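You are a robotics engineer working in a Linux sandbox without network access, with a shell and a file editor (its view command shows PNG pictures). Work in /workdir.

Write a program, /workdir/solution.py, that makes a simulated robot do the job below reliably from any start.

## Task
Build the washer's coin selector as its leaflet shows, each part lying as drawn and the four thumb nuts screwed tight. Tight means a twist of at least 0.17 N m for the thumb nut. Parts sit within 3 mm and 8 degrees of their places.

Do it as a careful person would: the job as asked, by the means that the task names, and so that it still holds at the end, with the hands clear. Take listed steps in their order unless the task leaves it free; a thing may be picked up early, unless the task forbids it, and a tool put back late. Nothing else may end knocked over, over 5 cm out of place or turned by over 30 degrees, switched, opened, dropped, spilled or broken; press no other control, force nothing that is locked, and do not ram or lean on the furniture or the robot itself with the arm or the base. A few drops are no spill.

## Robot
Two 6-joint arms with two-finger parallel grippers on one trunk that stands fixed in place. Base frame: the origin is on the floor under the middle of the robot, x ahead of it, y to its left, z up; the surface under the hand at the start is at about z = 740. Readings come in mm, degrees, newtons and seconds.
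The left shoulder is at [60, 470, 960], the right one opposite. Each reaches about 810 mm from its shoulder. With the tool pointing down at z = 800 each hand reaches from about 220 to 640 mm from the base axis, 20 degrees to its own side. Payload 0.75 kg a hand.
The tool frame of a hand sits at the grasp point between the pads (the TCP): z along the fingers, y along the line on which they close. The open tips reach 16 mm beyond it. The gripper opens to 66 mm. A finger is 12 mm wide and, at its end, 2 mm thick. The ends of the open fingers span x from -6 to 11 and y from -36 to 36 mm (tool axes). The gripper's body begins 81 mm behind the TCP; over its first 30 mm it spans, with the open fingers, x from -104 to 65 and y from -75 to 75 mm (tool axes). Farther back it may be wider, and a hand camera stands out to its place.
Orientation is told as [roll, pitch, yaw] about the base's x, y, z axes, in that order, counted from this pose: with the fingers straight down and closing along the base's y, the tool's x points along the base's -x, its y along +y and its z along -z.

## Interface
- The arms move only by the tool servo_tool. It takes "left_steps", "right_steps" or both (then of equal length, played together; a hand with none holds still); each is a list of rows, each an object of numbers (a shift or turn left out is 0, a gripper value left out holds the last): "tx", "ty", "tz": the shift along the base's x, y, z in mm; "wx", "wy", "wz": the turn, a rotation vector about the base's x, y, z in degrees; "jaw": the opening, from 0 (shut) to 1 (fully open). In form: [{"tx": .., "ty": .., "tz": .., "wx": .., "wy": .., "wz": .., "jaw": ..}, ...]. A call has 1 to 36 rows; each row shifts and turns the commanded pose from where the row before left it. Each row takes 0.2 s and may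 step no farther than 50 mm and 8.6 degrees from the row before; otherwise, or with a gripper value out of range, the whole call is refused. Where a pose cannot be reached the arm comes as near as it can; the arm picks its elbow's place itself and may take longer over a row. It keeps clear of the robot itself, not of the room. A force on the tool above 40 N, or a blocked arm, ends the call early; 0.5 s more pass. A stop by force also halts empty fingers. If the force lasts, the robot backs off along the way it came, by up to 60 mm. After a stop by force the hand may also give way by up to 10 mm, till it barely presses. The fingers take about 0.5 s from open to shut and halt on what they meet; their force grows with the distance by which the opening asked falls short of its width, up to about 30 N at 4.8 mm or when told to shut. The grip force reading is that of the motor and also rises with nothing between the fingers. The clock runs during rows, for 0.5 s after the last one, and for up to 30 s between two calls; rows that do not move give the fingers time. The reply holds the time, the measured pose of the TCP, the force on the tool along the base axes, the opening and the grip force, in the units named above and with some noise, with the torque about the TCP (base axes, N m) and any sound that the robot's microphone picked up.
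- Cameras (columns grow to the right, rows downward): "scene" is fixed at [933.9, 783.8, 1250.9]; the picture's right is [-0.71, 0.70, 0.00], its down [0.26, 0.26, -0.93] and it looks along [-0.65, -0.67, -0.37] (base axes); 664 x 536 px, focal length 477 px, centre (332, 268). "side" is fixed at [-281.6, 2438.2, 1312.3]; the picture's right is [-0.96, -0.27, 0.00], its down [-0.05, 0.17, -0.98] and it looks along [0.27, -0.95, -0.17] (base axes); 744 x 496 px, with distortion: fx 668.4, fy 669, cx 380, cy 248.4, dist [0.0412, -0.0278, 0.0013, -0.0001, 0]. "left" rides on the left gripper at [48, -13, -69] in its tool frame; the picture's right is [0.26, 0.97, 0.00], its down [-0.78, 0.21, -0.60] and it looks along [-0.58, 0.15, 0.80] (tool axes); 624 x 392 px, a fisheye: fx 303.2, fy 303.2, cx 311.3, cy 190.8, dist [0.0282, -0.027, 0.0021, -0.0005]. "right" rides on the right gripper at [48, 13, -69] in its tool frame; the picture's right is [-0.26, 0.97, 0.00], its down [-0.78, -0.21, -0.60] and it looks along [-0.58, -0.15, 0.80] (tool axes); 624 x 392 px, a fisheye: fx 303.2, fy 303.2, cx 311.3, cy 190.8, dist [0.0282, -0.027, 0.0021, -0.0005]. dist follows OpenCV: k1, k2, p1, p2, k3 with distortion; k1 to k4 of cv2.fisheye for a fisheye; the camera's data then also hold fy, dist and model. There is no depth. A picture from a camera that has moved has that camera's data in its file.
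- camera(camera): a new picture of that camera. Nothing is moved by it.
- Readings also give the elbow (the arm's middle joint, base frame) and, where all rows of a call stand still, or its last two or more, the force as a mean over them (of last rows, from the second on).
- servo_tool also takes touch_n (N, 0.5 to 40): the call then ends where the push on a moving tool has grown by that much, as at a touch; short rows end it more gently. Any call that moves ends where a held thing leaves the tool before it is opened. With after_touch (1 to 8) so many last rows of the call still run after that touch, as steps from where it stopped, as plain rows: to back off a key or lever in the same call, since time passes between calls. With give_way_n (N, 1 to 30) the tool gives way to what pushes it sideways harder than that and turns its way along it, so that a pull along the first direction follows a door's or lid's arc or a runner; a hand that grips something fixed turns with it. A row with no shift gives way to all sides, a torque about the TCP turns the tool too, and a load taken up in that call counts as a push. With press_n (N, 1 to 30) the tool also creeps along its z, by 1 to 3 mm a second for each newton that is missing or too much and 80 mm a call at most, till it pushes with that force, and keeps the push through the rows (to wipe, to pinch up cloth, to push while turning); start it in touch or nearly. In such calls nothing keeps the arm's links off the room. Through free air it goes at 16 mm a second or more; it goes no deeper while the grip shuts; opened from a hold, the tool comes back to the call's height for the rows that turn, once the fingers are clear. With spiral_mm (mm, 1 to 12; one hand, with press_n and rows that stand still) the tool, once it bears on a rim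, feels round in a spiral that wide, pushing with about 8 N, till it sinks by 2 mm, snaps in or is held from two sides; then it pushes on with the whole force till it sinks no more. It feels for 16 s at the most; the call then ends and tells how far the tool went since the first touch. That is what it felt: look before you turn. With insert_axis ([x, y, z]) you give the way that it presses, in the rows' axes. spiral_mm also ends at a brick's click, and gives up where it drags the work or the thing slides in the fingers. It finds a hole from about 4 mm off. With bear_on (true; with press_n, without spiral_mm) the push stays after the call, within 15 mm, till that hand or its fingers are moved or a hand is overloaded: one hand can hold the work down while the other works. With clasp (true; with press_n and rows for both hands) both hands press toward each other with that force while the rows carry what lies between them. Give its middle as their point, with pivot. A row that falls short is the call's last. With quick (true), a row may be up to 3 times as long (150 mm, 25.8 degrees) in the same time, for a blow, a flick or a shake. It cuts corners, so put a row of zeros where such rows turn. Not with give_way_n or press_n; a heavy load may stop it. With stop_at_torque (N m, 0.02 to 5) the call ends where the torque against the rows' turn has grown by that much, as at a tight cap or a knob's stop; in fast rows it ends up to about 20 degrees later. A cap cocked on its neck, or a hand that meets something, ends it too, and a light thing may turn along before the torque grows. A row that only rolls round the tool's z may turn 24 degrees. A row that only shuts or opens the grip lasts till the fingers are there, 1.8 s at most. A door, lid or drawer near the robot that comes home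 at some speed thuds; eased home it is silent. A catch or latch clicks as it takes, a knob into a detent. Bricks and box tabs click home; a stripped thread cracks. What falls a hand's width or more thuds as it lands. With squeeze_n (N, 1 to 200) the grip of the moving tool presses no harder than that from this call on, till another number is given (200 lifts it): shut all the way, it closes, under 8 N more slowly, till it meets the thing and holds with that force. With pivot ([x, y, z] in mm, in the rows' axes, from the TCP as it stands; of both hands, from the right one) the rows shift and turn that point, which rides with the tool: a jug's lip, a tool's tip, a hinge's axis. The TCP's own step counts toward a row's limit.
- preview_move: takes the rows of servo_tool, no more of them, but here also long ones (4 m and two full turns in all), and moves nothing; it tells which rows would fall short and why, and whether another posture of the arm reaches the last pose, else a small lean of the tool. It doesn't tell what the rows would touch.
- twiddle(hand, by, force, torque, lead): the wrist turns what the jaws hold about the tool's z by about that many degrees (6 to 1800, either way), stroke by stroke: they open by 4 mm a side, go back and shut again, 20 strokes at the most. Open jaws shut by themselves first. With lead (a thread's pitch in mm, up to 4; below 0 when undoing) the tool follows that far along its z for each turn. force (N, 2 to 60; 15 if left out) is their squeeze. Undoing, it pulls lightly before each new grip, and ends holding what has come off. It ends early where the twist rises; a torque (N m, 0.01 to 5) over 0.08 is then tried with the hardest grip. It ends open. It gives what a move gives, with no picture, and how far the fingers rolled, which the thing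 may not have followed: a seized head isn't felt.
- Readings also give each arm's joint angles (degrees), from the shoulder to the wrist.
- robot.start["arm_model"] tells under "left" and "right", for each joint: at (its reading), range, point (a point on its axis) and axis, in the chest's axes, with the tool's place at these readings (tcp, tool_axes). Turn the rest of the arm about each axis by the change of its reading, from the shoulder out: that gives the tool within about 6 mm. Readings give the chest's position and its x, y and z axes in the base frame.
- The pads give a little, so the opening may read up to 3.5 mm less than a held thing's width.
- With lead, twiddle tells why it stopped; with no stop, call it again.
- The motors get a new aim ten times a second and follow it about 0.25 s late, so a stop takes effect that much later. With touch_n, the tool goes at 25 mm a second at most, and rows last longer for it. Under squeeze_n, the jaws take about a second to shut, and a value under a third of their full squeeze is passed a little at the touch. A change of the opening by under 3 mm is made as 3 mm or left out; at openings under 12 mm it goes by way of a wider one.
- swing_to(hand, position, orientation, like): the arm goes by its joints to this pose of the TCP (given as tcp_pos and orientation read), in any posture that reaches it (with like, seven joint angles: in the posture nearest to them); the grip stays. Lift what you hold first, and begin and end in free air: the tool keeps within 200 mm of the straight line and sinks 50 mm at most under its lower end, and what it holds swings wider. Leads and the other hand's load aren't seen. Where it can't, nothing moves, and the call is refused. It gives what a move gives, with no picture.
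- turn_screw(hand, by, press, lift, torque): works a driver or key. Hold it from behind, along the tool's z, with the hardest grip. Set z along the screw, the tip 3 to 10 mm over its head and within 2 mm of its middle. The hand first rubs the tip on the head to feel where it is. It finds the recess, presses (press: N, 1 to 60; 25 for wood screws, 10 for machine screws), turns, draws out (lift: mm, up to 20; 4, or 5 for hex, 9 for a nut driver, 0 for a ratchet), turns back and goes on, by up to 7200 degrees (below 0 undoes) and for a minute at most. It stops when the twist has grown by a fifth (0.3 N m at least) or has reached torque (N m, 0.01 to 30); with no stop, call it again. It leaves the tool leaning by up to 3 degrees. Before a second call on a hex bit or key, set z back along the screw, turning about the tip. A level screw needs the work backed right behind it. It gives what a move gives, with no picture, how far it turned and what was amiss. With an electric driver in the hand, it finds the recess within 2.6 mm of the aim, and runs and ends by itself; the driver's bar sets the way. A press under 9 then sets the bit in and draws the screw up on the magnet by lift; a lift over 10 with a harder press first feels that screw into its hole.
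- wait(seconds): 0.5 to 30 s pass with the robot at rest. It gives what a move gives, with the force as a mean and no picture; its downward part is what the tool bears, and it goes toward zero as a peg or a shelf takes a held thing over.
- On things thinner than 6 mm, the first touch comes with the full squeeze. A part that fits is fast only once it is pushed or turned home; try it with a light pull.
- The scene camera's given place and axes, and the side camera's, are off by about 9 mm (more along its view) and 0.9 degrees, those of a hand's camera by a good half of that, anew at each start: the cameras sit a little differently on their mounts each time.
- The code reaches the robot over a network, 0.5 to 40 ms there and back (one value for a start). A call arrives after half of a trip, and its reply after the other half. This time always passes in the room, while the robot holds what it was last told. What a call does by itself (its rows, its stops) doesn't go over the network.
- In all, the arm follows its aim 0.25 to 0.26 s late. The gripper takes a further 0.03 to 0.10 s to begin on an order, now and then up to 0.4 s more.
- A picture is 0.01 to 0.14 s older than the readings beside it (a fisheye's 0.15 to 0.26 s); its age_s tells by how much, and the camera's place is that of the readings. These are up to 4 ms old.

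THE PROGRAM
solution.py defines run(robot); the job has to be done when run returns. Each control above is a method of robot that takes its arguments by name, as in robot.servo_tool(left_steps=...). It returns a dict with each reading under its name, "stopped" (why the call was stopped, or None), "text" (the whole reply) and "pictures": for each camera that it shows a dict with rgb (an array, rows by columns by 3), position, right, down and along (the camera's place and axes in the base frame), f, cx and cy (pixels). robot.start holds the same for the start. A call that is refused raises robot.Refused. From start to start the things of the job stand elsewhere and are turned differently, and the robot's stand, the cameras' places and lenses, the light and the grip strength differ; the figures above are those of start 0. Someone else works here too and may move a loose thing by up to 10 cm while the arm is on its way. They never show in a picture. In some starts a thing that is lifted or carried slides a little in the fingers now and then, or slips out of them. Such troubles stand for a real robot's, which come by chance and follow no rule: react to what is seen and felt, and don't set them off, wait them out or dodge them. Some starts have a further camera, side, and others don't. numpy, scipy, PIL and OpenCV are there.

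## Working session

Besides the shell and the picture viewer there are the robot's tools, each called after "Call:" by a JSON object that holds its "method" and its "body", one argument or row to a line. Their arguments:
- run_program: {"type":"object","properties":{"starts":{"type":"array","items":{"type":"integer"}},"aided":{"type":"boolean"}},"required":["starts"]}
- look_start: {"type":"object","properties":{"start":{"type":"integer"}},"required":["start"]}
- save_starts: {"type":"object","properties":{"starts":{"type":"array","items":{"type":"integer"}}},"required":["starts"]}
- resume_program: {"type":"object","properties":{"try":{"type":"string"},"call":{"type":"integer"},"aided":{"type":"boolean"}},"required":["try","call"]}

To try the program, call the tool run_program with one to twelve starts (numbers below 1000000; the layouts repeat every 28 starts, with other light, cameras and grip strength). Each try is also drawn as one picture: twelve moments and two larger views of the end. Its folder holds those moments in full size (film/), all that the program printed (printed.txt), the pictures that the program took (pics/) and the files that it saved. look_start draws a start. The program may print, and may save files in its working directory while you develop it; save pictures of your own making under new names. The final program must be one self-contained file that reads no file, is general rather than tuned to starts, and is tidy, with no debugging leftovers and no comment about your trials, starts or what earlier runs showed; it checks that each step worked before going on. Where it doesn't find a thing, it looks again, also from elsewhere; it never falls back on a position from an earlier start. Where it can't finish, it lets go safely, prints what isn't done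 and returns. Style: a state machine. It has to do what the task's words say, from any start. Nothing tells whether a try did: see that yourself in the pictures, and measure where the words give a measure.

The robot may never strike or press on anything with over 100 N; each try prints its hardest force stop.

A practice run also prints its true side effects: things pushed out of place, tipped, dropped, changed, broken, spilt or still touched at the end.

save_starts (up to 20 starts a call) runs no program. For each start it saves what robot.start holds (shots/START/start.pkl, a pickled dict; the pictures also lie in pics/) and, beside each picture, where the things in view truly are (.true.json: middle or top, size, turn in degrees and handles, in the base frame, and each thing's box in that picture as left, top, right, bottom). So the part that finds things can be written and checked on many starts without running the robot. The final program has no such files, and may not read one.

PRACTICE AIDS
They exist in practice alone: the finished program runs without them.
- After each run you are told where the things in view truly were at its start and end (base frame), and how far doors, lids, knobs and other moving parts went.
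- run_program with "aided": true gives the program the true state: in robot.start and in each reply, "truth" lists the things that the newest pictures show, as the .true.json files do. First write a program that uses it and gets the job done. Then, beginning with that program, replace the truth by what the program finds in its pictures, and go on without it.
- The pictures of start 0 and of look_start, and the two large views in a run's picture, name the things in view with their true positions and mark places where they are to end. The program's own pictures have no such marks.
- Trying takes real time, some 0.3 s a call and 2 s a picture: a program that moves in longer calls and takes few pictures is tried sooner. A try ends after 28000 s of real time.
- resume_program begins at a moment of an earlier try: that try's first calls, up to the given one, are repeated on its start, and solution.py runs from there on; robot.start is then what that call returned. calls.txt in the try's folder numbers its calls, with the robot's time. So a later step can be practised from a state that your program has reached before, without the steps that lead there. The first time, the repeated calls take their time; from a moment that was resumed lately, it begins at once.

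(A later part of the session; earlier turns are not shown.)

```bash
cd /workdir; cat src/e_calibration.py src/f_world.py
```

```text
# ------------------------------------------------------------------------------------------------ calibration

def find_mount(arm, pictures):
    """Finds where the camera sits against the open fingers, from the mean of pictures with various backgrounds."""
    opening = pictures[0].opening
    mean = Picture({**pictures[0].data, "rgb": np.mean([p.rgb for p in pictures], axis=0)}, arm.given_mount)
    shape = finger_edges(opening)
    points, pixels, normals, _ = mean.trace(shape, np.eye(4))
    cores = mean.project(np.array([3, opening / 2 + 3, -5]) * np.c_[np.ones(len(points)), np.sign(points[:, 1]), np.ones(len(points))])
    outward = 4 * normals * np.sign(((pixels - cores) * normals).sum(1, keepdims=True))
    steps = np.arange(-19.5, 20, 1.5)
    offsets = np.stack(np.meshgrid(steps[3:-3], steps[3:-3], steps), -1).reshape(-1, 3)
    tried = mean.project(points[None, ::2] + offsets[:, None])
    outer, inner = (np.log(mean.colours(tried + k * outward[::2]).max(-1) + 25) for k in (1, -1))
    best = offsets[np.clip(outer - inner, -0.7, 0.7).mean(1).argmax()]
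    fit = fit_pose(shape, [mean], pose(t=best), stiffness(0.35, 6), (8, 6, 4, 3, 2), np.eye(4))
    note("mount", arm.side, step_between(np.eye(4), fit.T), fit.score)  #D
    if fit.score > 0.7:
        arm.mount = inverse(fit.T) @ arm.given_mount
    return fit.score > 0.7


def level_grid(frame, us, vs):
    """Points of a frame's level plane, with rows along its first axis and columns along its second."""
    return carry(frame, np.stack(np.meshgrid(us, vs, [0], indexing="ij"), -1)[:, :, 0])


def top_view(picture, points):
    """The colours at a grid of points, and where the picture shows them."""
    pixels = picture.project(points)
    seen = picture.shows(points.reshape(-1, 3), pixels.reshape(-1, 2))
    return picture.colours(pixels), seen.reshape(points.shape[:2])


def greenness(rgb):
    return (rgb[..., 1] - rgb[..., 0]) / (rgb[..., 1] + rgb[..., 0] + 20)


def guess_plate(picture):
    """The pose of the grey, plate-sized patch in the green mat, with a score from 0 to 1."""
    steps = np.arange(-80, 81) * 4.0
    points = level_grid(pose(t=picture.onto(picture.centre + [0, -70], PLATE_TOP)), steps, steps)
    rgb, seen = top_view(picture, points)
    green = np.clip((greenness(rgb) - 0.02) / 0.06, 0, 1) * seen
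    grey = np.clip(3.5 - 10 * np.ptp(rgb, axis=2) / (rgb.max(2) + 20), 0, 1) * (1 - green) * seen
    best = (0.0, np.eye(4))
    grid = level_grid(np.eye(4), steps[45:-45], steps[45:-45])
    for turn in range(-110, -69, 5):
        outside = (np.abs(grid @ spin(turn * EZ))[..., :2] - [97, 67]).max(-1)
        inner, outer = (((outside > low) & (outside < low + 18)).astype(np.float32) for low in (-20, 2))
        shares = [cv2.filter2D(layer.astype(np.float32), -1, ring / ring.sum(), borderType=cv2.BORDER_CONSTANT)
                  for layer, ring in ((grey - green, inner), (green, outer))]
        score = np.minimum(*shares) + 0.5 * (shares[0] + shares[1])
        if score.max() / 2 > best[0]:
            best = (score.max() / 2, pose(spin(turn * EZ), points[np.unravel_index(score.argmax(), score.shape)]))
    return best


def search_plate(picture, guess, spread, tries):
    """Fits the plate from a rough guess, then from poses scattered round the best so far by `spread` mm."""
    random = np.random.default_rng(0)
    best = Fit(guess)
    for attempt in range(tries):
        scatter = random.normal(size=6) * spread * [0.3, 0.3, 0.3, 0.5, 0.5, 0.8] * (attempt > 0)
        start = picture.best_shift(PLATE, nudged(best.T if attempt % 2 else guess, scatter), int(2 * spread))[1]
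        fit = fit_pose(PLATE, [picture], start, stiffness(3, 10), (12, 8, 6, 4, 3, 2))
        best = fit if fit.score > best.score else best
        if best.score > 0.5 and attempt >= 2:
            break
    return best


class Calibration:
    """Learns the plate's pose, and how the true joints and fingers of both arms differ from their readings, from
    sightings of the plate."""

    ARM_SPREAD = [2.0] * 6 + [0.3] * 3 + [1.2] * 3
    NOISE = np.diag([0.08] * 3 + [0.25] * 3) ** 2

    def __init__(self, arms):
        self.arms, self.sightings, self.plate = arms, [], None
        self.counts = {arm.side: 0 for arm in arms}
        self.state, self.prior_state = np.zeros((2, 6 + 12 * len(arms)))
        self.information = self.prior = np.diag(np.array([0.05, 0.05, 20, 100, 100, 1.0] + self.ARM_SPREAD * len(arms)) ** -2)

    def loosen(self):
        """Allows for the plate having been pushed since it was last seen."""
        covariance = np.linalg.inv(self.information)
        covariance[2:5, 2:5] += np.diag([5.0, 20.0, 20.0]) ** 2
        self.sightings, self.prior_state, self.prior = [], self.state.copy(), np.linalg.inv(covariance)

    def add(self, picture, fit):
        if self.plate is None:
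            self.plate = self.first_plate = pose(spin(heading(fit.T[:, 0]) * EZ), [*fit.T[:2, 3], PLATE_TOP])
        self.sightings.append((picture.arm, picture.joints, inverse(picture.tool) @ fit.T,
                               np.linalg.inv(fit.covariance + self.NOISE)))
        self.counts[picture.arm.side] += 1
        for _ in range(3):
            self.improve()

    def improve(self):
        information, gradient = self.prior, self.prior @ (self.state - self.prior_state)
        for arm, joints, plate_in_tool, weight in self.sightings:
            flange, slopes = forward(arm.shoulder, joints + arm.offsets)
            seen = flange @ arm.flange @ plate_in_tool
            error = step_between(self.plate, seen)
            J, first = np.zeros((6, len(self.state))), 6 + 12 * self.arms.index(arm)
            J[:, :6] = -np.eye(6)
            J[:, first:first + 12] = lever(seen[:3, 3] - flange[:3, 3]) @ np.c_[slopes, np.kron(np.eye(2), flange[:3, :3])]
            if self.counts[arm.side] > 4 and len(self.sightings) > 1:
                weight = weight / (1 + error @ weight @ error / 30)
            information = information + J.T @ weight @ J
            gradient = gradient + J.T @ weight @ error
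        self.state, self.information = self.state - np.linalg.solve(information, gradient), information
        self.plate = nudged(self.first_plate, self.state[:6])
        for arm, values in zip(self.arms, self.state[6:].reshape(-1, 12)):
            arm.offsets, arm.flange = values[:6], nudged(np.eye(4), values[6:])


# ------------------------------------------------------------------------------------------------ what is where

class Thing:
    """A part at the pose T. `seat` is its pose on the plate once it has been fitted there."""

    def __init__(self, kind, T, score=0.0):
        self.kind, self.T, self.score, self.seat = kind, T, score, None
        self.is_tight = False


class Load:
    """A part in the fingers, at the pose T in the tool's frame. `anchor` is that pose as the grip left it."""

    def __init__(self, thing, grip, T):
        self.thing, self.grip, self.T, self.anchor = thing, grip, T, T

    @property
    def corners(self):
        return carry(self.T, self.thing.kind.shape.corners if self.thing.kind is not COVER else body_cloud(COVER)[::3])


@lru_cache(maxsize=None)
def cloud_of(shape_or_solid):
    """Points all over a shape, for finding how near the gripper comes to it."""
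    solids = getattr(shape_or_solid, "solids", [shape_or_solid])
    rims = [solid.edges[:, :3] for solid in solids]
    return np.vstack(rims + [(rim[::2] + solid.middle) / 2 + (rim[::2] - solid.middle) * EZ / 2 for rim, solid in zip(rims, solids)])


def sheet_cloud(width, depth, z):
    return np.stack(np.meshgrid(np.linspace(-width / 2, width / 2, 25), np.linspace(-depth / 2, depth / 2, 18), [z]), -1).reshape(-1, 3)


PLATE_CLOUD = np.vstack([cloud_of(solid) for solid in PLATE_SOLIDS])
COVER_SHEET = sheet_cloud(194, 134, -7.0)


def body_cloud(kind):
    return np.r_[cloud_of(kind.shape), COVER_SHEET] if kind is COVER else cloud_of(kind.shape)


@lru_cache(maxsize=None)
def mass_centre(kind):
    volumes = [ConvexHull(solid.corners).volume for solid in kind.shape.solids]
    return np.average([solid.corners.mean(0) for solid in kind.shape.solids], axis=0, weights=volumes)


def mass_height(kind, ups):
    """How high the centre of mass lies over a level floor when these directions of the part point up."""
    return (ups @ (mass_centre(kind) - kind.shape.corners).T).max(-1)


def same_rest(kind, a, b):
    if kind.is_round:
        return any(abs((twin[:3, :3] @ a)[2] - b[2]) < 0.3 for twin in kind.twins)
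    return any(angle(twin[:3, :3] @ a, b) < 20 for twin in kind.twins)


@lru_cache(maxsize=None)
def rests_of(kind):
    """The directions in the part that point up when it rests on a level floor, beginning with upright."""
    rests = [EZ]
    if kind in (COVER, ANVIL):
        return rests + [EY] * (kind is ANVIL)
    around = np.array([spin(EZ * turn) @ [0.1, 0, 1] for turn in range(0, 360, 30)])
    faces = -Solid(kind.shape.corners).planes[:, :3]
    for up in unit(faces[np.argsort(mass_height(kind, faces))]):
        stable = (mass_height(kind, unit(around @ aligning(EZ, up).T)) > mass_height(kind, up)).all()
        if stable and not any(same_rest(kind, up, rest) for rest in rests):
            rests.append(up)
    return rests


def attitudes(kind, up, step):
    """The different turns, about `step` degrees apart, of a part that rests with this direction up."""
    if kind.is_round and abs(up[2]) > 0.9:
        return [aligning(up, EZ)]
    twofold = any(angle(twin[:3, :3] @ up, up) < 1 or kind.is_round for twin in kind.twins[1:])
    span = 180 if twofold else 360
    return [spin(EZ * turn) @ aligning(up, EZ) for turn in np.linspace(0, span, round(span / step), endpoint=False)]


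def resting_height(kind, R, floor):
    return floor + (kind.half_height if kind is COVER else -(kind.shape.corners @ R[2]).min())


def nearest_twin(kind, T, like):
    """Among the poses in which the part looks as it does at T, the one that is turned most like `like`."""
    twins = [T @ twin for twin in kind.twins]
    if kind.is_round:
        twins = [pose(aligning(like[:3, 2], twin[:3, 2]) @ like[:3, :3], T[:3, 3]) for twin in twins]
    return min(twins, key=lambda twin: np.linalg.norm(step_between(like, twin)[:3]))


def pinched(kind, grip, T):
    """The part's pose in the tool's frame after the pads have squared and centred it, from the pose T before."""
    across, middle = T[:3, :3] @ grip.across, carry(T, grip.middle)
    by_flank = kind.is_round and abs(grip.across[2]) < 0.5
    R = aligning(T[:3, 2], T[:3, 2] * [1, 0, 1]) if by_flank else aligning(across, EY * np.sign(across[1]))
    return pose(R @ T[:3, :3], R @ (T[:3, 3] - middle) + middle * [1, 0, 1])


def settled(kind, T, floor):
    """The pose into which a part falls that is let go at T just over a level floor."""
    if kind.is_round:
        ups = [EZ, -EZ, unit(T[2, :3] * [1, 1, 0])]
    else:
        ups = [twin[:3, :3] @ up for up in rests_of(kind) for twin in kind.twins]
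    R = aligning(T[:3, :3] @ max(ups, key=lambda up: up @ T[2, :3]), EZ) @ T[:3, :3]
    return pose(R, [*T[:2, 3], resting_height(kind, R, floor)])


class World:
    def __init__(self, calibration):
        self.calibration, self.things = calibration, []
        self.mat, self.leaflet = None, None

    @property
    def plate(self):
        return self.calibration.plate

    def pose_of(self, thing):
        return thing.T if thing.seat is None else self.plate @ thing.seat

    def missing(self, kind):
        return len(kind.seats) - sum(thing.kind is kind for thing in self.things)

    def open_seats(self, kind):
        return [seat for seat in kind.seats if not any(thing.seat is seat for thing in self.things)]

    def loose(self, kind):
        return [thing for thing in self.things if thing.kind is kind and thing.seat is None]

    def slack_nuts(self):
        return [thing for thing in self.things if thing.kind is NUT and thing.seat is not None and not thing.is_tight]

    def explains(self, place):
        """Whether a known part lies at this place."""
        clouds = (carry(self.pose_of(thing), body_cloud(thing.kind)) for thing in self.things)
        return any(np.linalg.norm(cloud[:, :2] - place[:2], axis=1).min() < 10 for cloud in clouds)

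    def mat_depth(self, points):
        """How far inside the mat's border the points lie."""
        return (MAT_HALF - np.abs(carry(inverse(self.mat), points)[..., :2])).min(-1)

    def plate_depth(self, points):
        return (np.array([97, 67]) - np.abs(carry(inverse(self.plate), points)[..., :2])).min(-1)

    def outward(self, point):
        """The level direction in which the mat's nearest border is crossed."""
        uv = carry(inverse(self.mat), point)[:2]
        axis = np.argmin(MAT_HALF - np.abs(uv))
        return self.mat[:3, axis] * np.sign(uv[axis])

    def floor(self, points, margin=0.0):
        top = PLATE_TOP + COVER_TOP * (not self.open_seats(COVER))
        return np.where(self.plate_depth(points) > -margin, top, np.where(self.mat_depth(points) > -margin, MAT, TABLE))

    def walls(self):
        """The tall things behind the mat, as (shape, pose)."""
        return [(BASKET, self.mat)] + ([] if self.leaflet is None else [(LEAFLET, self.leaflet)])

    def wall_gap(self, points):
        return min(shape.distance(carry(inverse(T), points)).min() for shape, T in self.walls())

    def cloud(self, without=None):
        """Points on everything low."""
        parts = [carry(self.plate, PLATE_CLOUD), carry(self.mat, cloud_of(BATTENS))]
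        parts += [carry(self.pose_of(thing), body_cloud(thing.kind)) for thing in self.things if thing is not without]
        return np.vstack(parts)

    def blockers(self, without=None):
        """The mat and the fitted parts, which may hide things, as Picture takes them."""
        fitted = [thing for thing in self.things if thing.seat is not None and thing is not without]
        return [(MAT_SLAB, self.mat, 0.0)] * (self.mat is not None) + [(thing.kind.shape, self.pose_of(thing), 0.6) for thing in fitted]
```

```bash
cd /workdir; cat src/g_plans.py
```

```text
# ------------------------------------------------------------------------------------------------ choosing a hold

PAD = np.array([3.3, 0.0, 13.0])
HOVER = 40.0
NO_WAY = 1e3


def lean_of(tools):
    return np.degrees(np.arccos(np.clip(-tools[..., 2, 2], -1, 1)))


def strain(arm, tools, rises=(0.0, 55.0)):
    """For a stack of tool poses: a cost that grows as the arm nears its limits there or straight above."""
    cost = 0.0
    for rise in rises:
        raised = tools.copy()
        raised[..., 2, 3] += rise
        _, dip, bend, roll, pitch, twist = np.moveaxis(arm.joints_for(raised), -1, 0)
        for margin, comfortable in ((-10.5 - dip, 6), (dip + 135, 10), (bend - 18, 18), (150 - bend, 10), (pitch - 17, 12),
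                                    (120 - pitch, 8), (110 - np.abs(roll), 40), (168 - np.abs(twist), 15)):
            cost = cost + np.where(margin < 0, NO_WAY, 1.5 * np.clip(1 - margin / comfortable, 0, 1) ** 2)
    return cost


def viewpoint(arm, target, distance, turn=0.0, least_lean=-15):
    """The most upright pose that the arm takes with ease in which the target lies `distance` beyond its TCP."""
    facing = spin(EZ * heading(target - arm.shoulder))
    turns = [facing @ spin(-EY * lean) @ spin(EZ * turn) @ TOOL_DOWN for lean in range(least_lean, 66, 5)]
    tools = np.array([pose(R, target - R @ [-12, 0, distance]) for R in turns])
    return tools[np.argmin(strain(arm, tools, [0.0]) + 0.1 * np.arange(len(tools)))]


def way_up(tool):
    """The steepest way along which open fingers leave a part without sweeping sideways."""
    return unit(EZ - tool[:3, 1] * tool[2, 1])


def gripper_points(opening):
    return np.r_[fingers(round(opening)).corners, CAMERA_BODY.corners, GRIPPER_SKIN]


def room(world, tool, opening, cloud):
    """How near the gripper comes to the cloud, the floor or the walls; its body and camera count as wider."""
    hand = fingers(round(opening))
    local = carry(inverse(tool), cloud)
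    corners, body = carry(tool, hand.corners), carry(tool, np.r_[CAMERA_BODY.corners, GRIPPER_SKIN])
    gaps = [(corners[:, 2] - world.floor(corners, 3)).min() + 1, (body[:, 2] - world.floor(body, 25)).min() - 4,
            world.wall_gap(corners), world.wall_gap(body) - 3]
    if len(local):
        gaps += [hand.distance(local).min(), GRIPPER_BODY.distance(local).min() - 3, CAMERA_BODY.distance(local).min() - 3]
    return float(min(gaps))


def crowding(gap):
    return NO_WAY if gap < 0.5 else 6 * max(0.0, 1 - gap / 4) ** 2


class Hold:
    """A grip with the tool's pose in the part's frame."""

    def __init__(self, grip, tool, cost=0.0):
        self.grip, self.tool, self.cost = grip, tool, cost

    def fits(self, kind):
        """Whether the fingers can shut on the grip without meeting the rest of the part first."""
        return fingers(round(self.grip.width + 2)).distance(carry(inverse(self.tool), body_cloud(kind))).min() > 0.4


def holds_of(kind, T):
    """The ways to hold a part that lies at T: each level grip, from both sides, with several leans and depths."""
    holds, up = [], T[2, :3]
    for grip in kind.grips:
        if abs(grip.across @ up) > 0.6:
            continue
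        down = unit(grip.across * (grip.across @ up) - up)
        for across in (grip.across, -grip.across):
            for lean in range(-45, 46, 5):
                z = spin(across * lean) @ down
                R = np.c_[np.cross(across, z), across, z]
                for lift, cost in ((0.0, 0.0), (2.0, 0.4), (4.0, 1.5)):
                    holds.append(Hold(grip, pose(R, grip.middle - lift * down - R @ PAD), cost + grip.cost))
    return holds


def spins_of(kind, T):
    """T, and for a round part the poses that look the same."""
    return [T @ pose(spin(EZ * turn)) for turn in range(0, 360, 15)] if kind.is_round else [T]


def squared(kind, T):
    """T, with a round part that lies on its side turned until its x axis is level."""
    if kind.is_round and abs(T[2, 2]) < 0.75:
        x = unit(np.cross(T[:3, 2], EZ))
        return pose(np.c_[x, np.cross(T[:3, 2], x), T[:3, 2]], T[:3, 3])
    return T


def swung(poses, vectors, pivots):
    """A stack of poses, each turned by its rotation vector about its pivot."""
    R = Rotation.from_rotvec(vectors.reshape(-1, 3), degrees=True).as_matrix().reshape(vectors.shape + (3,))
    result = poses.copy()
    result[..., :3, :3] = R @ poses[..., :3, :3]
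    result[..., :3, 3] = np.einsum("...ij,...j->...i", R, poses[..., :3, 3] - pivots) + pivots
    return result


class Stance:
    """One end of a move: the tool's pose, and the opening with which the fingers come or go."""

    def __init__(self, tool, opening, cost):
        self.tool, self.opening, self.cost = tool, opening, cost


class Site:
    """One end of a move: for each hold, the tool poses that serve there and what they cost."""

    def __init__(self, world, arm, thing, holds, tools, costs, gaps):
        self.world, self.holds, self.gaps = world, holds, gaps
        self.tools = tools.reshape(len(holds), -1, 4, 4)
        self.costs = np.broadcast_to(costs, tools.shape[:-2]).reshape(len(holds), -1).astype(float)
        self.costs[self.tools[..., 2, 2] > -0.5] = NO_WAY
        useful = self.costs < NO_WAY
        self.costs[useful] += strain(arm, self.tools[useful]) + (lean_of(self.tools[useful]) / 22) ** 2
        self.least = self.costs.min(1)
        self.cloud = world.cloud(without=thing)

    def best(self, index, ceiling):
        """The cheapest stance for a hold once the room round the gripper is counted, if it costs under ceiling."""
        found = None
        for variant in np.argsort(self.costs[index])[:12]:
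            cost, tool = self.costs[index, variant], self.tools[index, variant]
            for extra, gap in enumerate(self.gaps):
                if cost + 0.7 * extra >= ceiling:
                    break
                opening = min(self.holds[index].grip.width + gap, FULL_OPENING)
                near = self.cloud[np.abs(self.cloud[:, :2] - tool[:2, 3]).max(1) < (190 if lean_of(tool) > 25 else 70)]
                total = cost + 0.7 * extra + crowding(room(self.world, tool, opening, near))
                if total < ceiling:
                    found, ceiling = Stance(tool, opening, total), total
        return found


def tools_for(holds, poses):
    return np.array(poses)[None] @ np.array([hold.tool for hold in holds])[:, None]


def pick_site(world, arm, thing, holds, T):
    """The tool may come a little askew, since the pads square the part as they shut."""
    tools = tools_for(holds, spins_of(thing.kind, T) if abs(T[2, 2]) >= 0.75 else [T])
    tips = np.array([0] if thing.kind.is_round else [0, -4, 4, -8, 8, -12, 12])
    pads, axes = tools[..., :3, 3] + tools[..., :3, :3] @ PAD, unit(np.cross(tools[..., :3, 1], EZ))
    tools = np.stack([swung(tools, axes * tip, pads) for tip in tips], 2)
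    return Site(world, arm, thing, holds, tools, 0.4 * np.abs(tips), (18, 13, 9))


def seat_site(world, arm, thing, holds, seat):
    kind = thing.kind
    poses = [T for twin in kind.twins for T in spins_of(kind, world.plate @ seat @ twin)]
    return Site(world, arm, thing, holds, tools_for(holds, poses), 0.0, (8, 5))


def floor_site(world, arm, thing, holds, poses, costs):
    """The part may be let go aslant, if that leaves the tool more upright and the part falls into its rest."""
    kind, poses = thing.kind, np.array(poses)
    tools = tools_for(holds, poses)
    axes = unit(np.cross(tools[..., :3, 2], -EZ))
    slants = [0, 12, 24, 31, 38] if lean_of(tools).min() > 0 and kind is not COVER else [0]
    all_tools, all_costs = [], []
    for slant in slants:
        ups = [np.einsum("pji,hpj->hpi", poses[:, :3, :3], EZ * np.cos(a) - np.cross(axes, EZ) * np.sin(a))
               for a in np.radians([slant, slant + 7, slant + 9])]
        heights = [mass_height(kind, up) for up in ups]
        slanted = swung(tools, axes * slant, carry_each(poses, mass_centre(kind)))
        slanted[..., 2, 3] += heights[0] - mass_height(kind, poses[:, 2, :3])
        all_tools.append(slanted)
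        all_costs.append(costs + 0.7 * (slant / 12) ** 2 + NO_WAY * (slant > 0) * (heights[2] < heights[1]))
    return Site(world, arm, thing, holds, np.stack(all_tools, 2), np.stack(all_costs, 2), (8, 5))


def carry_each(poses, point):
    return poses[..., :3, :3] @ point + poses[..., :3, 3]


class Move:
    def __init__(self, arm, hold, pick, place, to_seat):
        self.arm, self.hold, self.pick, self.place, self.to_seat = arm, hold, pick, place, to_seat
        self.cost = hold.cost + pick.cost + place.cost


def cheapest_move(world, arms, thing, place_site, to_seat, ceiling):
    """The cheapest way to take the thing from where it lies to place_site(arm, holds), or None."""
    T = squared(thing.kind, thing.T)
    holds, best = holds_of(thing.kind, T), None
    for arm in arms if holds else []:
        source = pick_site(world, arm, thing, holds, T)
        if source.least.min() >= ceiling:
            continue
        target = place_site(arm, holds)
        least = source.least + target.least + [hold.cost for hold in holds]
        for index in np.argsort(least)[:150]:
            hold = holds[index]
            if least[index] >= ceiling:
                break
            pick = hold.fits(thing.kind) and source.best(index, ceiling - hold.cost - target.least[index])
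            place = pick and target.best(index, ceiling - hold.cost - pick.cost)
            if place:
                best = Move(arm, hold, pick, place, to_seat)
                ceiling = best.cost
    return best


def free_spots(world, arms, thing):
    """Clear places on the mat for setting a part down: two that both arms reach, and two that suit each arm."""
    kind = thing.kind
    points = level_grid(world.mat, np.arange(-420, 421, 10), np.arange(-145, 141, 10)).reshape(-1, 3)
    cloud = world.cloud(without=thing)[:, :2]
    if kind is COVER:
        clear = cKDTree(cloud / [67, 97]).query(points[:, :2] / [67, 97], p=np.inf)[0] * 67 - 60
    else:
        clear = np.minimum(cKDTree(cloud).query(points[:, :2])[0], world.mat_depth(points) + 8) - kind.shape.reach
    cramped = np.where(clear < 12, NO_WAY, 6 * np.clip(1 - clear / 60, 0, 1) ** 2)
    reaches = np.array([np.linalg.norm((points - arm.shoulder)[:, :2], axis=1) for arm in arms])
    spots = []
    for cost in [np.clip(reaches.max(0) - 560, 0, None) / 25, *(np.abs(reaches - 380) / 60)]:
        cost = cost + cramped
        for _ in range(2):
            if cost.min() < NO_WAY:
                spots.append(points[cost.argmin()])
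                cost = cost + NO_WAY * (np.linalg.norm(points - spots[-1], axis=1) < 70)
    return spots


def onward_costs(world, arms, thing, poses, seat):
    """For upright poses of the part on the mat: what it costs to take it from each to its seat."""
    holds, costs = holds_of(thing.kind, poses[0]), np.full(len(poses), 25.0)
    for arm in arms:
        target = seat_site(world, arm, thing, holds, seat)
        least = target.least + [hold.cost for hold in holds]
        for index in np.argsort(least)[:40]:
            place = least[index] < 25 and holds[index].fits(thing.kind) and target.best(index, 25)
            if place:
                tools = tools_for([holds[index]], [T for upright in poses for T in spins_of(thing.kind, upright)])[0]
                picks = (strain(arm, tools) + (lean_of(tools) / 22) ** 2).reshape(len(poses), -1).min(1)
                costs = np.minimum(costs, picks + place.cost + holds[index].cost)
    return costs


def resting_places(world, arms, thing, seat):
    """Poses in which the part may be set down on its way to the seat, and what the rest of the way costs from each."""
    kind, spots = thing.kind, free_spots(world, arms, thing)
    turns = (0, 180) if kind is COVER else range(0, 360, 30)

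    def laid(up):
        return [pose(R, [*spot[:2], resting_height(kind, R, MAT)])
                for spot in spots for R in (spin(EZ * (turn + heading(world.mat[:, 0]))) @ aligning(up, EZ) for turn in turns)]

    if not spots:
        return [], []
    upright = laid(EZ)
    onward = onward_costs(world, arms, thing, upright, seat)
    flips = [twin for twin in kind.twins if twin[2, 2] < 0][:1]
    poses = upright + [T @ flip for flip in flips for T in upright]
    costs = list(onward) * (1 + len(flips))
    if max((twin[:3, :3] @ thing.T[2, :3])[2] for twin in kind.twins) < 0.75:
        lies = squared(kind, thing.T)[2, :3]
        ups = [lies] if kind.is_round and abs(lies[2]) < 0.75 else \
            [EY, -EY] if kind.is_round else [twin[:3, :3] @ up for up in rests_of(kind)[1:] for twin in kind.twins]
        for up in ups:
            if abs(up[2]) < 0.5 and mass_height(kind, up) < 13:
                poses += laid(up)
                costs += [onward.min() + 14] * len(upright)
    return poses, np.array(costs)


def plan_move(world, arms, thing, seat, relay_cost=5.0):
    """The next move of the thing: to its seat, or onto the mat where it then lies better. None if there is no way."""
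    direct = None
    if abs(thing.T[2, 2]) > 0.993 and (thing.T[2, 2] > 0 or any(twin[2, 2] < 0 for twin in thing.kind.twins)):
        direct = cheapest_move(world, arms, thing, lambda arm, holds: seat_site(world, arm, thing, holds, seat), True, 40)
    if direct and direct.cost < relay_cost + 2:
        return direct
    poses, costs = resting_places(world, arms, thing, seat)
    if not poses:
        return direct
    return cheapest_move(world, arms, thing, lambda arm, holds: floor_site(world, arm, thing, holds, poses, costs + relay_cost),
                         False, direct.cost if direct else 120) or direct


class Stroke:
    """A way to turn a nut: the arm, its tool's first pose in the plate's frame, and how far it turns from there."""

    OPENING = 42.0

    def __init__(self, arm, tool, span):
        self.arm, self.tool, self.span = arm, tool, span


def plan_stroke(world, arms, nut):
    """The longest stroke round a nut on its stud, or None. Far from the shoulder, the tool leans all along it."""
    middle, cloud = carry(world.pose_of(nut), NUT.grips[0].middle), world.cloud(without=nut)
    strokes = []
    for arm in arms:
        for lean in (0, 12, 18, 24, 30, 35):
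            turns = [spin(EZ * (heading(middle - arm.shoulder) + turn)) @ spin(-EY * lean) @ TOOL_DOWN for turn in range(144, -145, -8)]
            tools = np.array([pose(R, middle - R @ PAD) for R in turns])
            easy = strain(arm, tools, (0.0, 35.0)) < 4.5
            easy[easy] = [room(world, tool, Stroke.OPENING, cloud) > 2.5 for tool in tools[easy]]
            runs = [np.r_[easy[first:], False].argmin() for first in range(len(tools))]
            if max(runs) > 3:
                strokes.append(Stroke(arm, inverse(world.plate) @ tools[np.argmax(runs)], 8 * (max(runs) - 1)))
    return max(strokes, key=lambda stroke: stroke.span - lean_of(stroke.tool), default=None)


def pairings(world, arms, kind):
    """Pairs of a loose part and an open seat, beginning with those that share out the parts best."""
    things, seats = world.loose(kind), world.open_seats(kind)

    def stretch(arm, T):
        return max(0.0, np.linalg.norm((T[:3, 3] - arm.shoulder)[:2]) - 500) ** 2

    costs = np.array([[min(stretch(arm, thing.T) + stretch(arm, world.plate @ seat) for arm in arms) for seat in seats]
                      for thing in things]).reshape(len(things), len(seats))
    best = list(zip(*linear_sum_assignment(costs)))
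    return [(things[i], seats[j]) for i, j in sorted(np.ndindex(costs.shape), key=lambda pair: (pair not in best, costs[pair]))]
```

```bash
cd /workdir; cat src/h_finding.py
```

```text
# ------------------------------------------------------------------------------------------------ finding things

def green_picture(picture):
    """The picture with nothing in it but the borders of green areas."""
    green = np.clip(greenness(picture.smooth) / 0.08, -1, 1)[..., None] * np.full(3, 60.0) + 128
    return Picture({**picture.data, "rgb": green}, picture.camera, picture.blockers)


def find_mat(pictures):
    """The mat's pose from pictures that show all of it, or None."""
    points = level_grid(pose(t=(0, 0, MAT)), np.arange(100, 900, 5.0), np.arange(-850, 850, 5.0))
    votes = np.zeros(points.shape[:2])
    for picture in pictures:
        rgb, seen = top_view(picture, points)
        votes += np.sign(greenness(rgb) - 0.02) * seen / np.linalg.norm(points - picture.eye, axis=2) ** 4
    _, labels, stats, _ = cv2.connectedComponentsWithStats(cv2.morphologyEx(np.uint8(votes > 0), cv2.MORPH_OPEN, np.ones((5, 5))))
    if len(stats) < 2:
        return None
    patch = points[labels == 1 + stats[1:, cv2.CC_STAT_AREA].argmax()]
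    centre, sides, turn = cv2.minAreaRect(patch[:, :2].astype(np.float32))
    turn = (turn + 90 * (sides[1] > sides[0])) % 180 - 180
    fit = fit_pose(MAT_GREEN, [green_picture(picture) for picture in pictures], pose(spin(turn * EZ), (*centre, MAT)),
                   stiffness([0.02, 0.02, 2], [10, 10, 0.1]), (16, 10, 6, 4))
    note("mat", sides, fit.score, fit.T[:3, 3], heading(fit.T[:, 0]))  #D
    return fit.T if np.abs(np.sort(sides)[::-1] - 2 * MAT_HALF).max() < 60 else None


def find_leaflet(mat, pictures):
    """The pose of the leaflet on its easel behind the mat, or None."""
    guesses = [mat @ pose(spin(turn * EZ) @ spin(LEAFLET_SLOPE * EX), (u, 235, -7))
               for u in range(-200, 201, 40) for turn in (-5, 0, 5)]
    prior = stiffness([0.1, 0.1, 4], [20, 20, 0.5])
    best = max((fit_pose(LEAFLET, pictures, guess, prior, (28, 16, 8, 4, 2)) for guess in guesses), key=lambda fit: fit.score)
    note("leaflet", best.score, (inverse(mat) @ best.T)[:3, 3], heading((inverse(mat) @ best.T)[:, 0]))  #D
    return best.T if best.score > 0.25 else None


CELL = 1.5
BENCH_US, BENCH_VS = np.arange(-560, 560, CELL), np.arange(-203, 275, CELL)


def colour_gap(rgb, ground):
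    """How much colours differ from a ground colour, in hue and in brightness; 1 is a clear difference."""
    ratio = np.log((rgb + 25) / (ground + 25.0))
    light = ratio.mean(-1, keepdims=True)
    return np.linalg.norm(ratio - light, axis=-1) / 0.12, np.abs(light[..., 0]) / 0.35


def oddness(rgb, on_green):
    """From 0 to 1: how much each colour of a top view differs from its surroundings, unless it runs on in a line."""
    image = np.uint8(np.clip(rgb, 0, 255))
    grounds = [cv2.medianBlur(image, 35)]
    for axis in (0, 1):
        index = np.clip(np.arange(0, image.shape[axis], 3) + np.arange(-56, 57, 7)[:, None], 0, image.shape[axis] - 1)
        grounds.append(cv2.resize(np.median(np.take(image, index, axis), axis), image.shape[1::-1]))
    odd = np.min([np.hypot(*colour_gap(rgb, ground)) for ground in grounds], axis=0)
    if on_green.sum() > 2000:
        unlike_mat = 1.3 * colour_gap(rgb, np.median(rgb[on_green], axis=0))[0]
        odd = np.where(on_green, np.maximum(np.minimum(odd, unlike_mat), np.minimum(unlike_mat, 1 - greenness(rgb) / 0.04)), odd)
    return odd ** 4 / (1 + odd ** 4)


def odd_map(world, pictures):
    """The bench's grid of points, and how odd they look in the pictures that show them best."""
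    points = level_grid(shifted(world.mat, 3 * EZ), BENCH_US, BENCH_VS)
    green = world.mat_depth(points) > 10
    total, weights = np.zeros(green.shape), np.full(green.shape, 1e-9)
    fixed = [(shape, T, 3.0) for shape, T in world.walls()] + [(BATTENS, world.mat, 3.0), (PLATE_BLOCK, world.plate, 4.0)]
    for picture in pictures:
        foot = carry(inverse(world.mat), picture.eye)
        window = np.ix_(np.abs(BENCH_US - foot[0]) < 240, np.abs(BENCH_VS - foot[1]) < 280)
        blockers, picture.blockers = picture.blockers, picture.blockers + fixed
        rgb, seen = top_view(picture, points[window])
        picture.blockers = blockers
        weight = seen * (200 / np.linalg.norm(points[window] - picture.eye, axis=2)) ** 8
        total[window] += oddness(rgb, seen & green[window]) * weight
        weights[window] += weight
    return points, total / weights * (weights > 0.003)


def odd_places(points, odd):
    """The middles of the odd patches, the oddest first."""
    solid = cv2.morphologyEx(cv2.GaussianBlur(odd, (0, 0), 1.5), cv2.MORPH_OPEN, np.ones((4, 4)))
    places = []
    while solid.max() > 0.22 and len(places) < 60:
        peak = np.unravel_index(solid.argmax(), solid.shape)
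        labels = cv2.connectedComponents(np.uint8(solid > 0.5 * solid[peak]))[1]
        patch = (labels == labels[peak]) & (np.linalg.norm(points - points[peak], axis=2) < 70)
        places.append(points[patch].mean(0))
        solid[cv2.dilate(np.uint8(patch), np.ones((7, 7))) > 0] = 0
    return places


def along_ray(picture, T, z):
    """T, slid along the camera's line of sight to the height z."""
    way = T[:3, 3] - picture.eye
    return pose(T[:3, :3], picture.eye + way * (z - picture.eye[2]) / way[2])


def supports(world, kind, place, upright):
    """The floors that a part at this place may rest on, each with a tilt that an edge under it may give it."""
    level = np.eye(3)
    if kind is COVER:
        return [(MAT + 14, level), (MAT, level)]
    depth, hinge_line = world.mat_depth(place), np.cross(EZ, world.outward(place))
    found = [(MAT, level)] * int(depth > -9) + [(TABLE, level)] * int(depth < 3)
    if upright and -kind.shape.reach - 3 < depth < 8:
        found += [(TABLE, spin(hinge_line * tilt)) for tilt in (16, 30)]
    depth = world.plate_depth(place)
    if depth > -kind.shape.reach:
        top = float(world.floor(place, kind.shape.reach))
        tilts = [spin(spin(EZ * turn) @ EX * 22) for turn in range(0, 360, 60)]
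        found = found * int(depth < 3) + [(top, level)] + [(top if depth > 0 else MAT, tilt) for tilt in tilts]
    return found


def candidates(world, kind, picture, place, span_mm, rests):
    """Poses of a part of this kind near the place that match the picture, the best first, as (score, pose)."""
    span = int(span_mm * picture.focal[0] / np.linalg.norm(place - picture.eye))
    found = []
    for up in rests:
        for floor, tilt in supports(world, kind, place, up[2] > 0.99):
            for R in attitudes(kind, up, min(15, 190 / kind.shape.reach)):
                z = resting_height(kind, tilt @ R, floor)
                score, T = picture.best_shift(kind.shape, along_ray(picture, pose(tilt @ R, place), z), span)
                found.append((score, along_ray(picture, T, z)))
    return sorted(found, key=lambda entry: -entry[0])


def lying_prior(world, kind, T):
    """How far a part's pose may be from one that is guessed from its support."""
    at_edge = abs(world.mat_depth(T[:3, 3]) + kind.shape.reach / 2) < kind.shape.reach / 2 + 8
    if at_edge or world.plate_depth(T[:3, 3]) > -kind.shape.reach and kind is not COVER:
        return stiffness([5, 5, 8], [10, 10, 2])
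    return stiffness([0.6, 0.6, 8], [10, 10, 1.2])


def refit(world, kind, picture, T, span_mm):
    """Fits the part to a picture, from a pose that may be off sideways by span_mm."""
    span = int(span_mm * picture.focal[0] / np.linalg.norm(T[:3, 3] - picture.eye))
    T = along_ray(picture, picture.best_shift(kind.shape, T, span)[1], T[2, 3])
    return fit_pose(kind.shape, [picture], T, lying_prior(world, kind, T), (4, 3, 2))


def best_views(pictures, place, count):
    """The pictures that show the place and its surroundings from nearest."""
    around = place + np.array([[0, 0, 0], [14, 0, 0], [-14, 0, 0], [0, 14, 0], [0, -14, 0]])
    clear = [picture for picture in pictures if picture.shows(around).all()]
    return sorted(clear, key=lambda picture: np.linalg.norm(picture.eye - place))[:count]


def tinted(tint, colours):
    """The share of the colours that have the tint. Those that glare may have paled count less."""
    hsv = cv2.cvtColor(np.float32(colours).reshape(1, -1, 3) / 255, cv2.COLOR_RGB2HSV)[0]
    hsv[:, 0] = (hsv[:, 0] + 90) % 360 - 90
    low, high = np.array(tint).T
    within = (hsv >= low) & (hsv <= high + 0.01)
    paled = (hsv[:, 2] > 0.6) & (hsv[:, 1] < 0.5) & (within[:, 0] | (hsv[:, 1] < 0.13) | (hsv[:, 2] > 0.97))
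    return float(np.maximum(within.all(1), 0.45 * paled).mean())


def likeness(kind, picture, fit):
    """From 0 to 1: how much what the picture shows at the fitted pose looks like such a part."""
    inner = carry(fit.T, np.vstack([(cloud_of(solid)[::3] - solid.middle) * 0.7 + solid.middle for solid in kind.shape.solids]))
    inner = inner[picture.shows(inner) & (inner[:, 2] > fit.T[2, 3] + 3 if kind.shape.is_polished else True)]
    if len(inner) < 5:
        return 0.0
    share = tinted(kind.tint, picture.colours(picture.project(inner)))
    if kind is SWITCH:
        button = picture.project(carry(fit.T, (cloud_of(kind.shape.solids[1]) - [-8, 8, 0]) * 0.6 + [-8, 8.5, 0]))
        share = min(share, 0.45) + min(tinted(RED, picture.colours(button)), 0.3) / 2
    return (fit.score + fit.weakest) / 2 * min(1.0, 0.4 + share)


def recognise(world, kind, views, place, span_mm=14):
    """The likeliest part of this kind near the place."""
    def best_among(rests):
        best = Thing(kind, pose(t=place))
        for _, T in candidates(world, kind, views[0], place, span_mm, rests)[:4]:
            fit = refit(world, kind, views[0], T, 1)
            score = likeness(kind, views[0], fit)
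            best = Thing(kind, fit.T, score) if score > best.score else best
        others = [likeness(kind, view, refit(world, kind, view, best.T, 8)) for view in views[1:]]
        best.score = np.mean(sorted([best.score, *others])[-2:])
        return best

    upright = best_among([EZ])
    tipped = [up for up in rests_of(kind)[1:] if mass_height(kind, up) < 12.5]
    if not tipped or upright.score > 0.62 and world.mat_depth(place) > 10:
        return upright
    other = best_among(tipped)
    other.score -= 0.06
    return max(upright, other, key=lambda thing: thing.score)


def find_again(world, thing, picture):
    """The part near its known pose. That pose is preferred to other ways of lying which look much the same."""
    fit = refit(world, thing.kind, picture, thing.T, 12)
    same = Thing(thing.kind, fit.T, likeness(thing.kind, picture, fit))
    if same.score > 0.62:
        return same
    other = recognise(world, thing.kind, [picture], thing.T[:3, 3])
    return other if other.score > same.score + 0.07 else same


def find_at_seat(world, thing, seat, pictures):
    """The part in or over a seat, from pictures that are told in the plate's frame."""
    kind = thing.kind
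    others = [(other.kind.shape, other.seat, 0.6) for other in world.things if other.seat is not None and other is not thing]
    views = [Picture(picture.data, picture.camera, picture.blockers + others + [(POCKETS, np.eye(4), 0.0)]) for picture in pictures]
    finds = []
    for rise in {0.0, kind.short_of_seat or 4.0, kind.catch}:
        fit = fit_pose(kind.shape, views, shifted(seat, rise * EZ), stiffness(3, 2.5), (5, 3, 2))
        share = np.median([likeness(kind, view, Fit(fit.T, 1.0, 1.0)) for view in views])
        finds.append(Thing(kind, fit.T, fit.score * share + 0.04 * (rise <= kind.short_of_seat)))
    return max(finds, key=lambda found: found.score)


def is_home(found, seat):
    step = step_between(seat, found.T)
    return (found.score > 0.3 and np.linalg.norm(step[:3]) < 6 and np.linalg.norm(step[3:5]) < 2.0
            and -3 < step[5] < 2.3 + found.kind.short_of_seat)


def overlap(world, a, b, gap=0.0):
    """Whether two parts come nearer to each other than the gap."""
    A, B = world.pose_of(a), world.pose_of(b)
    return np.linalg.norm(A[:3, 3] - B[:3, 3]) < a.kind.shape.reach + b.kind.shape.reach + gap and \
        a.kind.shape.distance(carry(inverse(A) @ B, cloud_of(b.kind.shape))).min() < gap


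def take_stock(world, pictures, near=None):
    """Adds the missing parts that the pictures show to the world. Returns the finds that are too doubtful for that."""
    def accept(things, least):
        for thing in sorted(things, key=lambda thing: -thing.score):
            if thing.score > least and world.missing(thing.kind) and not any(overlap(world, thing, other, -1.0) for other in world.things):
                world.things.append(thing)
                note("  found", thing.kind.name, thing.score, thing.T[:3, 3], "tilt", angle(thing.T[:3, 2], EZ))  #D

    places = [place for place in odd_places(*odd_map(world, pictures)) if world.wall_gap(place) > 4]
    if near is not None:
        places = [place for place in places if 8 < np.linalg.norm(place - near) < 40] + [near]
    finds, disc = [], level_grid(np.eye(4), *[np.arange(-10, 11, 2.0)] * 2)
    for place in places:
        views = best_views(pictures, place, 3)
        if views and not world.explains(place):
            kinds = [kind for kind in KINDS if world.missing(kind)
                     and max(tinted(kind.tint, view.colours(view.project(place + disc))) for view in views) > 0.12]
            things = [recognise(world, kind, views, place) for kind in kinds]
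            accept(things, 0.66)
            finds += things
    accept(finds, 0.53 if near is None else 0.47)
    return [thing for thing in finds if thing.score > 0.25 and thing not in world.things]
```

```bash
cd /workdir; sed -n 1,260p src/i_job.py
```

```text
# ------------------------------------------------------------------------------------------------ the job

NEAR_VIEWS = [(290, 20), (430, 20), (430, 180), (290, 180), (290, 340), (430, 340), (430, 500), (290, 500)]
FAR_VIEWS = [20, 180, 340, 500]
# Views of the plate for calibration: the tool's turn, its least lean, its distance, and the aim's offset.
PLATE_VIEWS = [(0, 0, 130, 0, 0), (80, 0, 110, 0, 0), (-80, 0, 110, 0, 0), (0, 30, 100, 0, 0), (0, -10, 80, -20, 60)]
TIGHT_TWIST, AMPLE_TWIST = 0.175, 0.25


class PlateLost(Exception):
    """The plate is not where it was."""


class Screwing:
    """How far a nut has been turned down. `running` holds the twists that were read while it turned freely."""

    def __init__(self, stroke):
        self.stroke, self.turns, self.height, self.running, self.firm_passes = stroke, 0.0, NUT.short_of_seat, [], 0


class Job:
    """The state machine. Each state is a method that returns the next state, or None at the end."""

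    def __init__(self, robot):
        self.arms = [Arm(robot, side) for side in ("left", "right")]
        self.world = World(Calibration(self.arms))
        self.leads, self.last_place, self.doubts, self.is_inspected = [], None, [], False
        self.arm = self.thing = self.seat = self.move = self.stance = self.goal = self.screwing = None
        self.counts = Counter()

    def run(self, state):
        while state:
            note("==", state.__name__, getattr(getattr(self.thing, "kind", None), "name", ""), getattr(self.arm, "side", ""))  #D
            checkpoint(self, state)  #D
            try:
                state = state()
            except Slipped:
                state = self.slipped
            except Hindered as error:
                note("hindered", error)  #D
                state = self.hindered
            except PlateLost:
                state = self.find_plate

    def too_often(self, what, limit):
        self.counts[what] += 1
        return self.counts[what] > limit

    # ---- moving and looking

    def park(self, arm):
        self.steer(arm, pose(TOOL_DOWN, (300, 430 * arm.sign, 940)))

    def steer(self, arm, T, opening=None):
        """Travels to T, by way of stops nearer to the shoulder if the straight route would graze a wall."""
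        def drawn_in(T, mm):
            return shifted(T, mm * unit((arm.shoulder - T[:3, 3]) * [1, 1, 0]))

        def gap(stops):
            points = np.r_[GRIPPER_CORNERS, arm.load.corners] if arm.load else GRIPPER_CORNERS
            return min(self.world.wall_gap(carry(arm.pose_at(joints), points)) for joints in arm.route(stops))

        ways = [[T]] + [[drawn_in(arm.tool, mm), drawn_in(T, mm), T] for mm in (50, 100)]
        arm.travel(*(ways[0] if self.world.mat is None else max(ways, key=lambda stops: min(round(gap(stops)), 15))), opening=opening)

    def go(self, arm, T, opening=None):
        for other in self.arms:
            if other is not arm and other.tool[1, 3] * other.sign < 380:
                self.park(other)
        self.arm = arm
        self.steer(arm, T, opening)

    def look(self):
        return self.arm.look(self.world.blockers())

    def come_down(self, T):
        return self.arm.come_down(T, self.world.blockers())

    def view(self, arm, target, distance, turn=0.0, least_lean=-15):
        self.go(arm, viewpoint(arm, np.asarray(target, float), distance, turn, least_lean), None if arm.load else FULL_OPENING)
        return self.look()

    def nearest_arm(self, place):
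        return min(self.arms, key=lambda arm: np.linalg.norm(arm.shoulder - place))

    def sight_plate(self, picture):
        """Finds the plate in a near picture and learns from it. Returns its pose as this posture of the arm has it."""
        world = self.world
        fit = fit_pose(PLATE, [picture], picture.best_shift(PLATE, world.plate, 6)[1], stiffness(1, 3), expected=world.plate)
        if fit.score < 0.45:
            fit = max(fit, search_plate(picture, world.plate, 6, 10), key=lambda fit: fit.score)
        step = step_between(world.plate, fit.T)
        note("  sight", fit.score, fit.count, step)  #D
        keep("plate", picture, [("plate", fit.T)])  #D
        if fit.score < 0.38:
            raise PlateLost
        if np.linalg.norm(step[3:5]) > 3 or abs(step[2]) > 1.5:
            world.calibration.loosen()
        world.calibration.add(picture, fit)
        return picture.arm.pose_at(picture.joints) @ inverse(picture.tool) @ fit.T

    def on_plate(self, picture):
        """The picture, told in the frame of the plate that it shows."""
        back = inverse(self.sight_plate(picture))
        picture = picture.anew()
        return Picture(picture.data, back @ picture.camera, [(shape, back @ T, margin) for shape, T, margin in picture.blockers])

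    def side_view(self, seat, pictures):
        """One more picture of a seat, from a direction as unlike those of the others as the arm allows."""
        arm, target = self.arm, (self.world.plate @ seat)[:3, 3]
        known = [self.world.plate[:3, :3] @ (picture.eye - seat[:3, 3]) for picture in pictures]
        tools = [viewpoint(arm, target, 80, turn, lean) for turn in (-70, 0, 70) for lean in (0, 20)]
        self.go(arm, max(tools, key=lambda tool: min(angle((tool @ arm.mount)[:3, 3] - target, way) for way in known)))
        return self.on_plate(self.look())

    def sight_load(self, picture):
        """Finds how the part lies in the fingers, also if it has slid. Returns whether it was seen."""
        load, tool = picture.arm.load, picture.tool
        kind = load.thing.kind

        def fitted(T, looseness):
            prior = stiffness([1.0, 2.0 * looseness, 1.0], [1.2 * looseness, 0.4, looseness], tool[:3, :3])
            return fit_pose(kind.shape, [picture], tool @ T, prior, (5, 3, 2))

        fit = fitted(load.anchor, 1.0)
        if fit.score < 0.5:
            starts = [shifted(turned(load.anchor, tip * EY, PAD), [x, 0, z])
                      for tip in (-20, -10, 0, 10, 20) for x in (-6, -3, 0, 3, 6) for z in (-4, 0, 4, 8)]
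            starts.sort(key=lambda T: -picture.best_shift(kind.shape, tool @ T, 4)[0])
            slid = max((fitted(T, 2.0) for T in starts[:6]), key=lambda fit: fit.score)
            note("  slid?", fit.score, slid.score, step_between(load.anchor, inverse(tool) @ slid.T))  #D
            if slid.score > fit.score + 0.12:
                fit, load.anchor = slid, inverse(tool) @ slid.T
        note("  load", fit.score, fit.weakest, step_between(load.anchor, inverse(tool) @ fit.T), (inverse(tool) @ fit.T)[:3, 3])  #D
        keep("load", picture, [(kind, fit.T)])  #D
        if fit.score > 0.3:
            load.T = inverse(tool) @ fit.T
        picture.blockers.append((kind.shape, tool @ load.T, 1.0))
        return fit.score > 0.3

    def aim(self, picture):
        """From a picture of the load and the plate: the tool's pose at which the load would be in its seat."""
        self.sight_load(picture)
        return self.sight_plate(picture) @ self.goal @ inverse(self.arm.load.T)

    def let_go(self, opening):
        """Opens the fingers and draws them back."""
        arm = self.arm
        arm.load = None
        arm.set_opening(opening)
        arm.follow(arm.line(shifted(arm.tool, HOVER * way_up(arm.tool)), 6.0), FULL_OPENING, at_end=True)

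    # ---- states: taking stock

    def survey(self):
        """Looks over the bench, calibrates both arms on the plate, and finds the parts."""
        world, pictures = self.world, []
        if self.too_often("survey", 3):
            return self.finish
        shift = 25 * (self.counts["survey"] - 1)
        for arm in self.arms:
            taken = [self.view(arm, (x + shift, (y + shift) * arm.sign, MAT), 170) for x, y in NEAR_VIEWS]
            if not find_mount(arm, taken):
                return self.survey
            pictures += taken
        guess = max((guess_plate(picture.anew()) for picture in pictures if abs(picture.eye[1]) < 330), key=lambda found: found[0])[1]
        far = []
        for arm in sorted(self.arms, key=lambda arm: -arm.sign * guess[1, 3]):
            for turn, lean, distance, x, y in PLATE_VIEWS:
                picture = self.view(arm, guess[:3, 3] + [x, y * arm.sign, 0], distance, turn, lean)
                is_first = not world.calibration.counts[arm.side]
                fit = search_plate(picture, guess_plate(picture)[1] if is_first else guess, 8 if is_first else 4, 12)
                note("  plate", fit.score, fit.count, step_between(guess, fit.T))  #D
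                if fit.score > 0.45:
                    world.calibration.add(picture, fit)
                    guess = world.plate
            if world.calibration.counts[arm.side] < 3:
                return self.survey
            far += [self.view(arm, (guess[0, 3] + 110, y * arm.sign, MAT), 170, 0, 10) for y in FAR_VIEWS]
        pictures = [picture.anew() for picture in pictures + far]
        world.mat = find_mat(pictures)
        if world.mat is None:
            return self.survey
        world.leaflet = find_leaflet(world.mat, [picture for picture in pictures[-len(far):] if abs(picture.eye[1]) < 300])
        for picture in pictures:
            picture.blockers += world.blockers()
        self.leads = take_stock(world, pictures)
        return self.choose

    def search(self):
        """Looks for a missing part: round where it was last, closely at doubtful finds, then all over the bench."""
        world = self.world
        self.leads = [lead for lead in self.leads if world.missing(lead.kind) and not world.explains(lead.T[:3, 3])]
        if self.last_place is not None:
            place, self.last_place = self.last_place, None
            self.leads += take_stock(world, [self.view(self.nearest_arm(place), place, 150, turn) for turn in (0, 60, -60)])
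        elif self.leads:
            place = max(self.leads, key=lambda lead: lead.score).T[:3, 3]
            take_stock(world, [self.view(self.nearest_arm(place), place, 85, turn) for turn in (-30, 30)], near=place)
            self.leads = [lead for lead in self.leads if np.linalg.norm(lead.T[:3, 3] - place) > 25]
        elif self.too_often("sweep", 3):
            return self.finish
        else:
            turn = 35 * (-1) ** self.counts["sweep"]
            spots = level_grid(world.mat, np.arange(-480, 481, 160), (-130, 10, 150)).reshape(-1, 3)
            self.leads = take_stock(world, [self.view(self.nearest_arm(spot), spot, 170, turn) for spot in spots])
        return self.choose

    def find_plate(self):
        """Finds the plate again after it has moved."""
        world = self.world
        if self.too_often("plate lost", 8):
            return self.finish
        for turn in (0, 50, -50):
            picture = self.view(self.arm, world.plate[:3, 3], 140, turn)
            fit = max((search_plate(picture, guess, 8, 12) for guess in (world.plate, guess_plate(picture)[1])), key=lambda fit: fit.score)
            note("  plate", fit.score, fit.count, step_between(world.plate, fit.T))  #D
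            if fit.score > 0.42:
                world.calibration.loosen()
                world.calibration.add(picture, fit)
                return self.carry if self.arm.load else self.choose
        return self.find_plate

    # ---- states: moving a part

    def choose(self):
        """Takes up the leaflet's next open step, and plans a part's next move."""
        world = self.world
        if self.doubts:
            self.thing = self.doubts.pop()
            self.seat, place = self.thing.seat, world.pose_of(self.thing)[:3, 3]
            arm = self.nearest_arm(place)
            self.go(arm, viewpoint(arm, place, 70))
            return self.check
        for self.thing in world.slack_nuts():
            return self.start_nut
        kinds = next((step for step in LEAFLET_STEPS if any(map(world.open_seats, step))), [])
        if kinds in ([], [COVER]) and not self.is_inspected:
            return self.inspect
        for kind in kinds:
            if world.missing(kind):
                return self.search
            for self.thing, self.seat in pairings(world, self.arms, kind):
                self.move = plan_move(world, self.arms, self.thing, self.seat, 5.0 * (1 + self.counts["relay", id(self.seat)]))
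                if self.move:
                    note("  plan", kind.name, self.move.arm.side, "cost", self.move.cost, "seat" if self.move.to_seat else "relay", "leans", lean_of(self.move.pick.tool), lean_of(self.move.place.tool), "width", self.move.hold.grip.width, self.thing.T[:3, 3])  #D
                    return self.finish if self.too_often(("move", id(self.seat)), 14) else self.approach
        return self.finish

    def approach(self):
        """Hovers over the part and makes sure that it lies as planned."""
        thing, pick = self.thing, self.move.pick
        self.go(self.move.arm, shifted(pick.tool, HOVER * way_up(pick.tool)), min(pick.opening + 16, FULL_OPENING))
        picture = self.look()
        seen = find_again(self.world, thing, picture)
        note("  seen", seen.score, step_between(thing.T, nearest_twin(thing.kind, seen.T, thing.T)))  #D
        keep("seen", picture, [(thing.kind, seen.T)])  #D
        if seen.score < 0.4:
```

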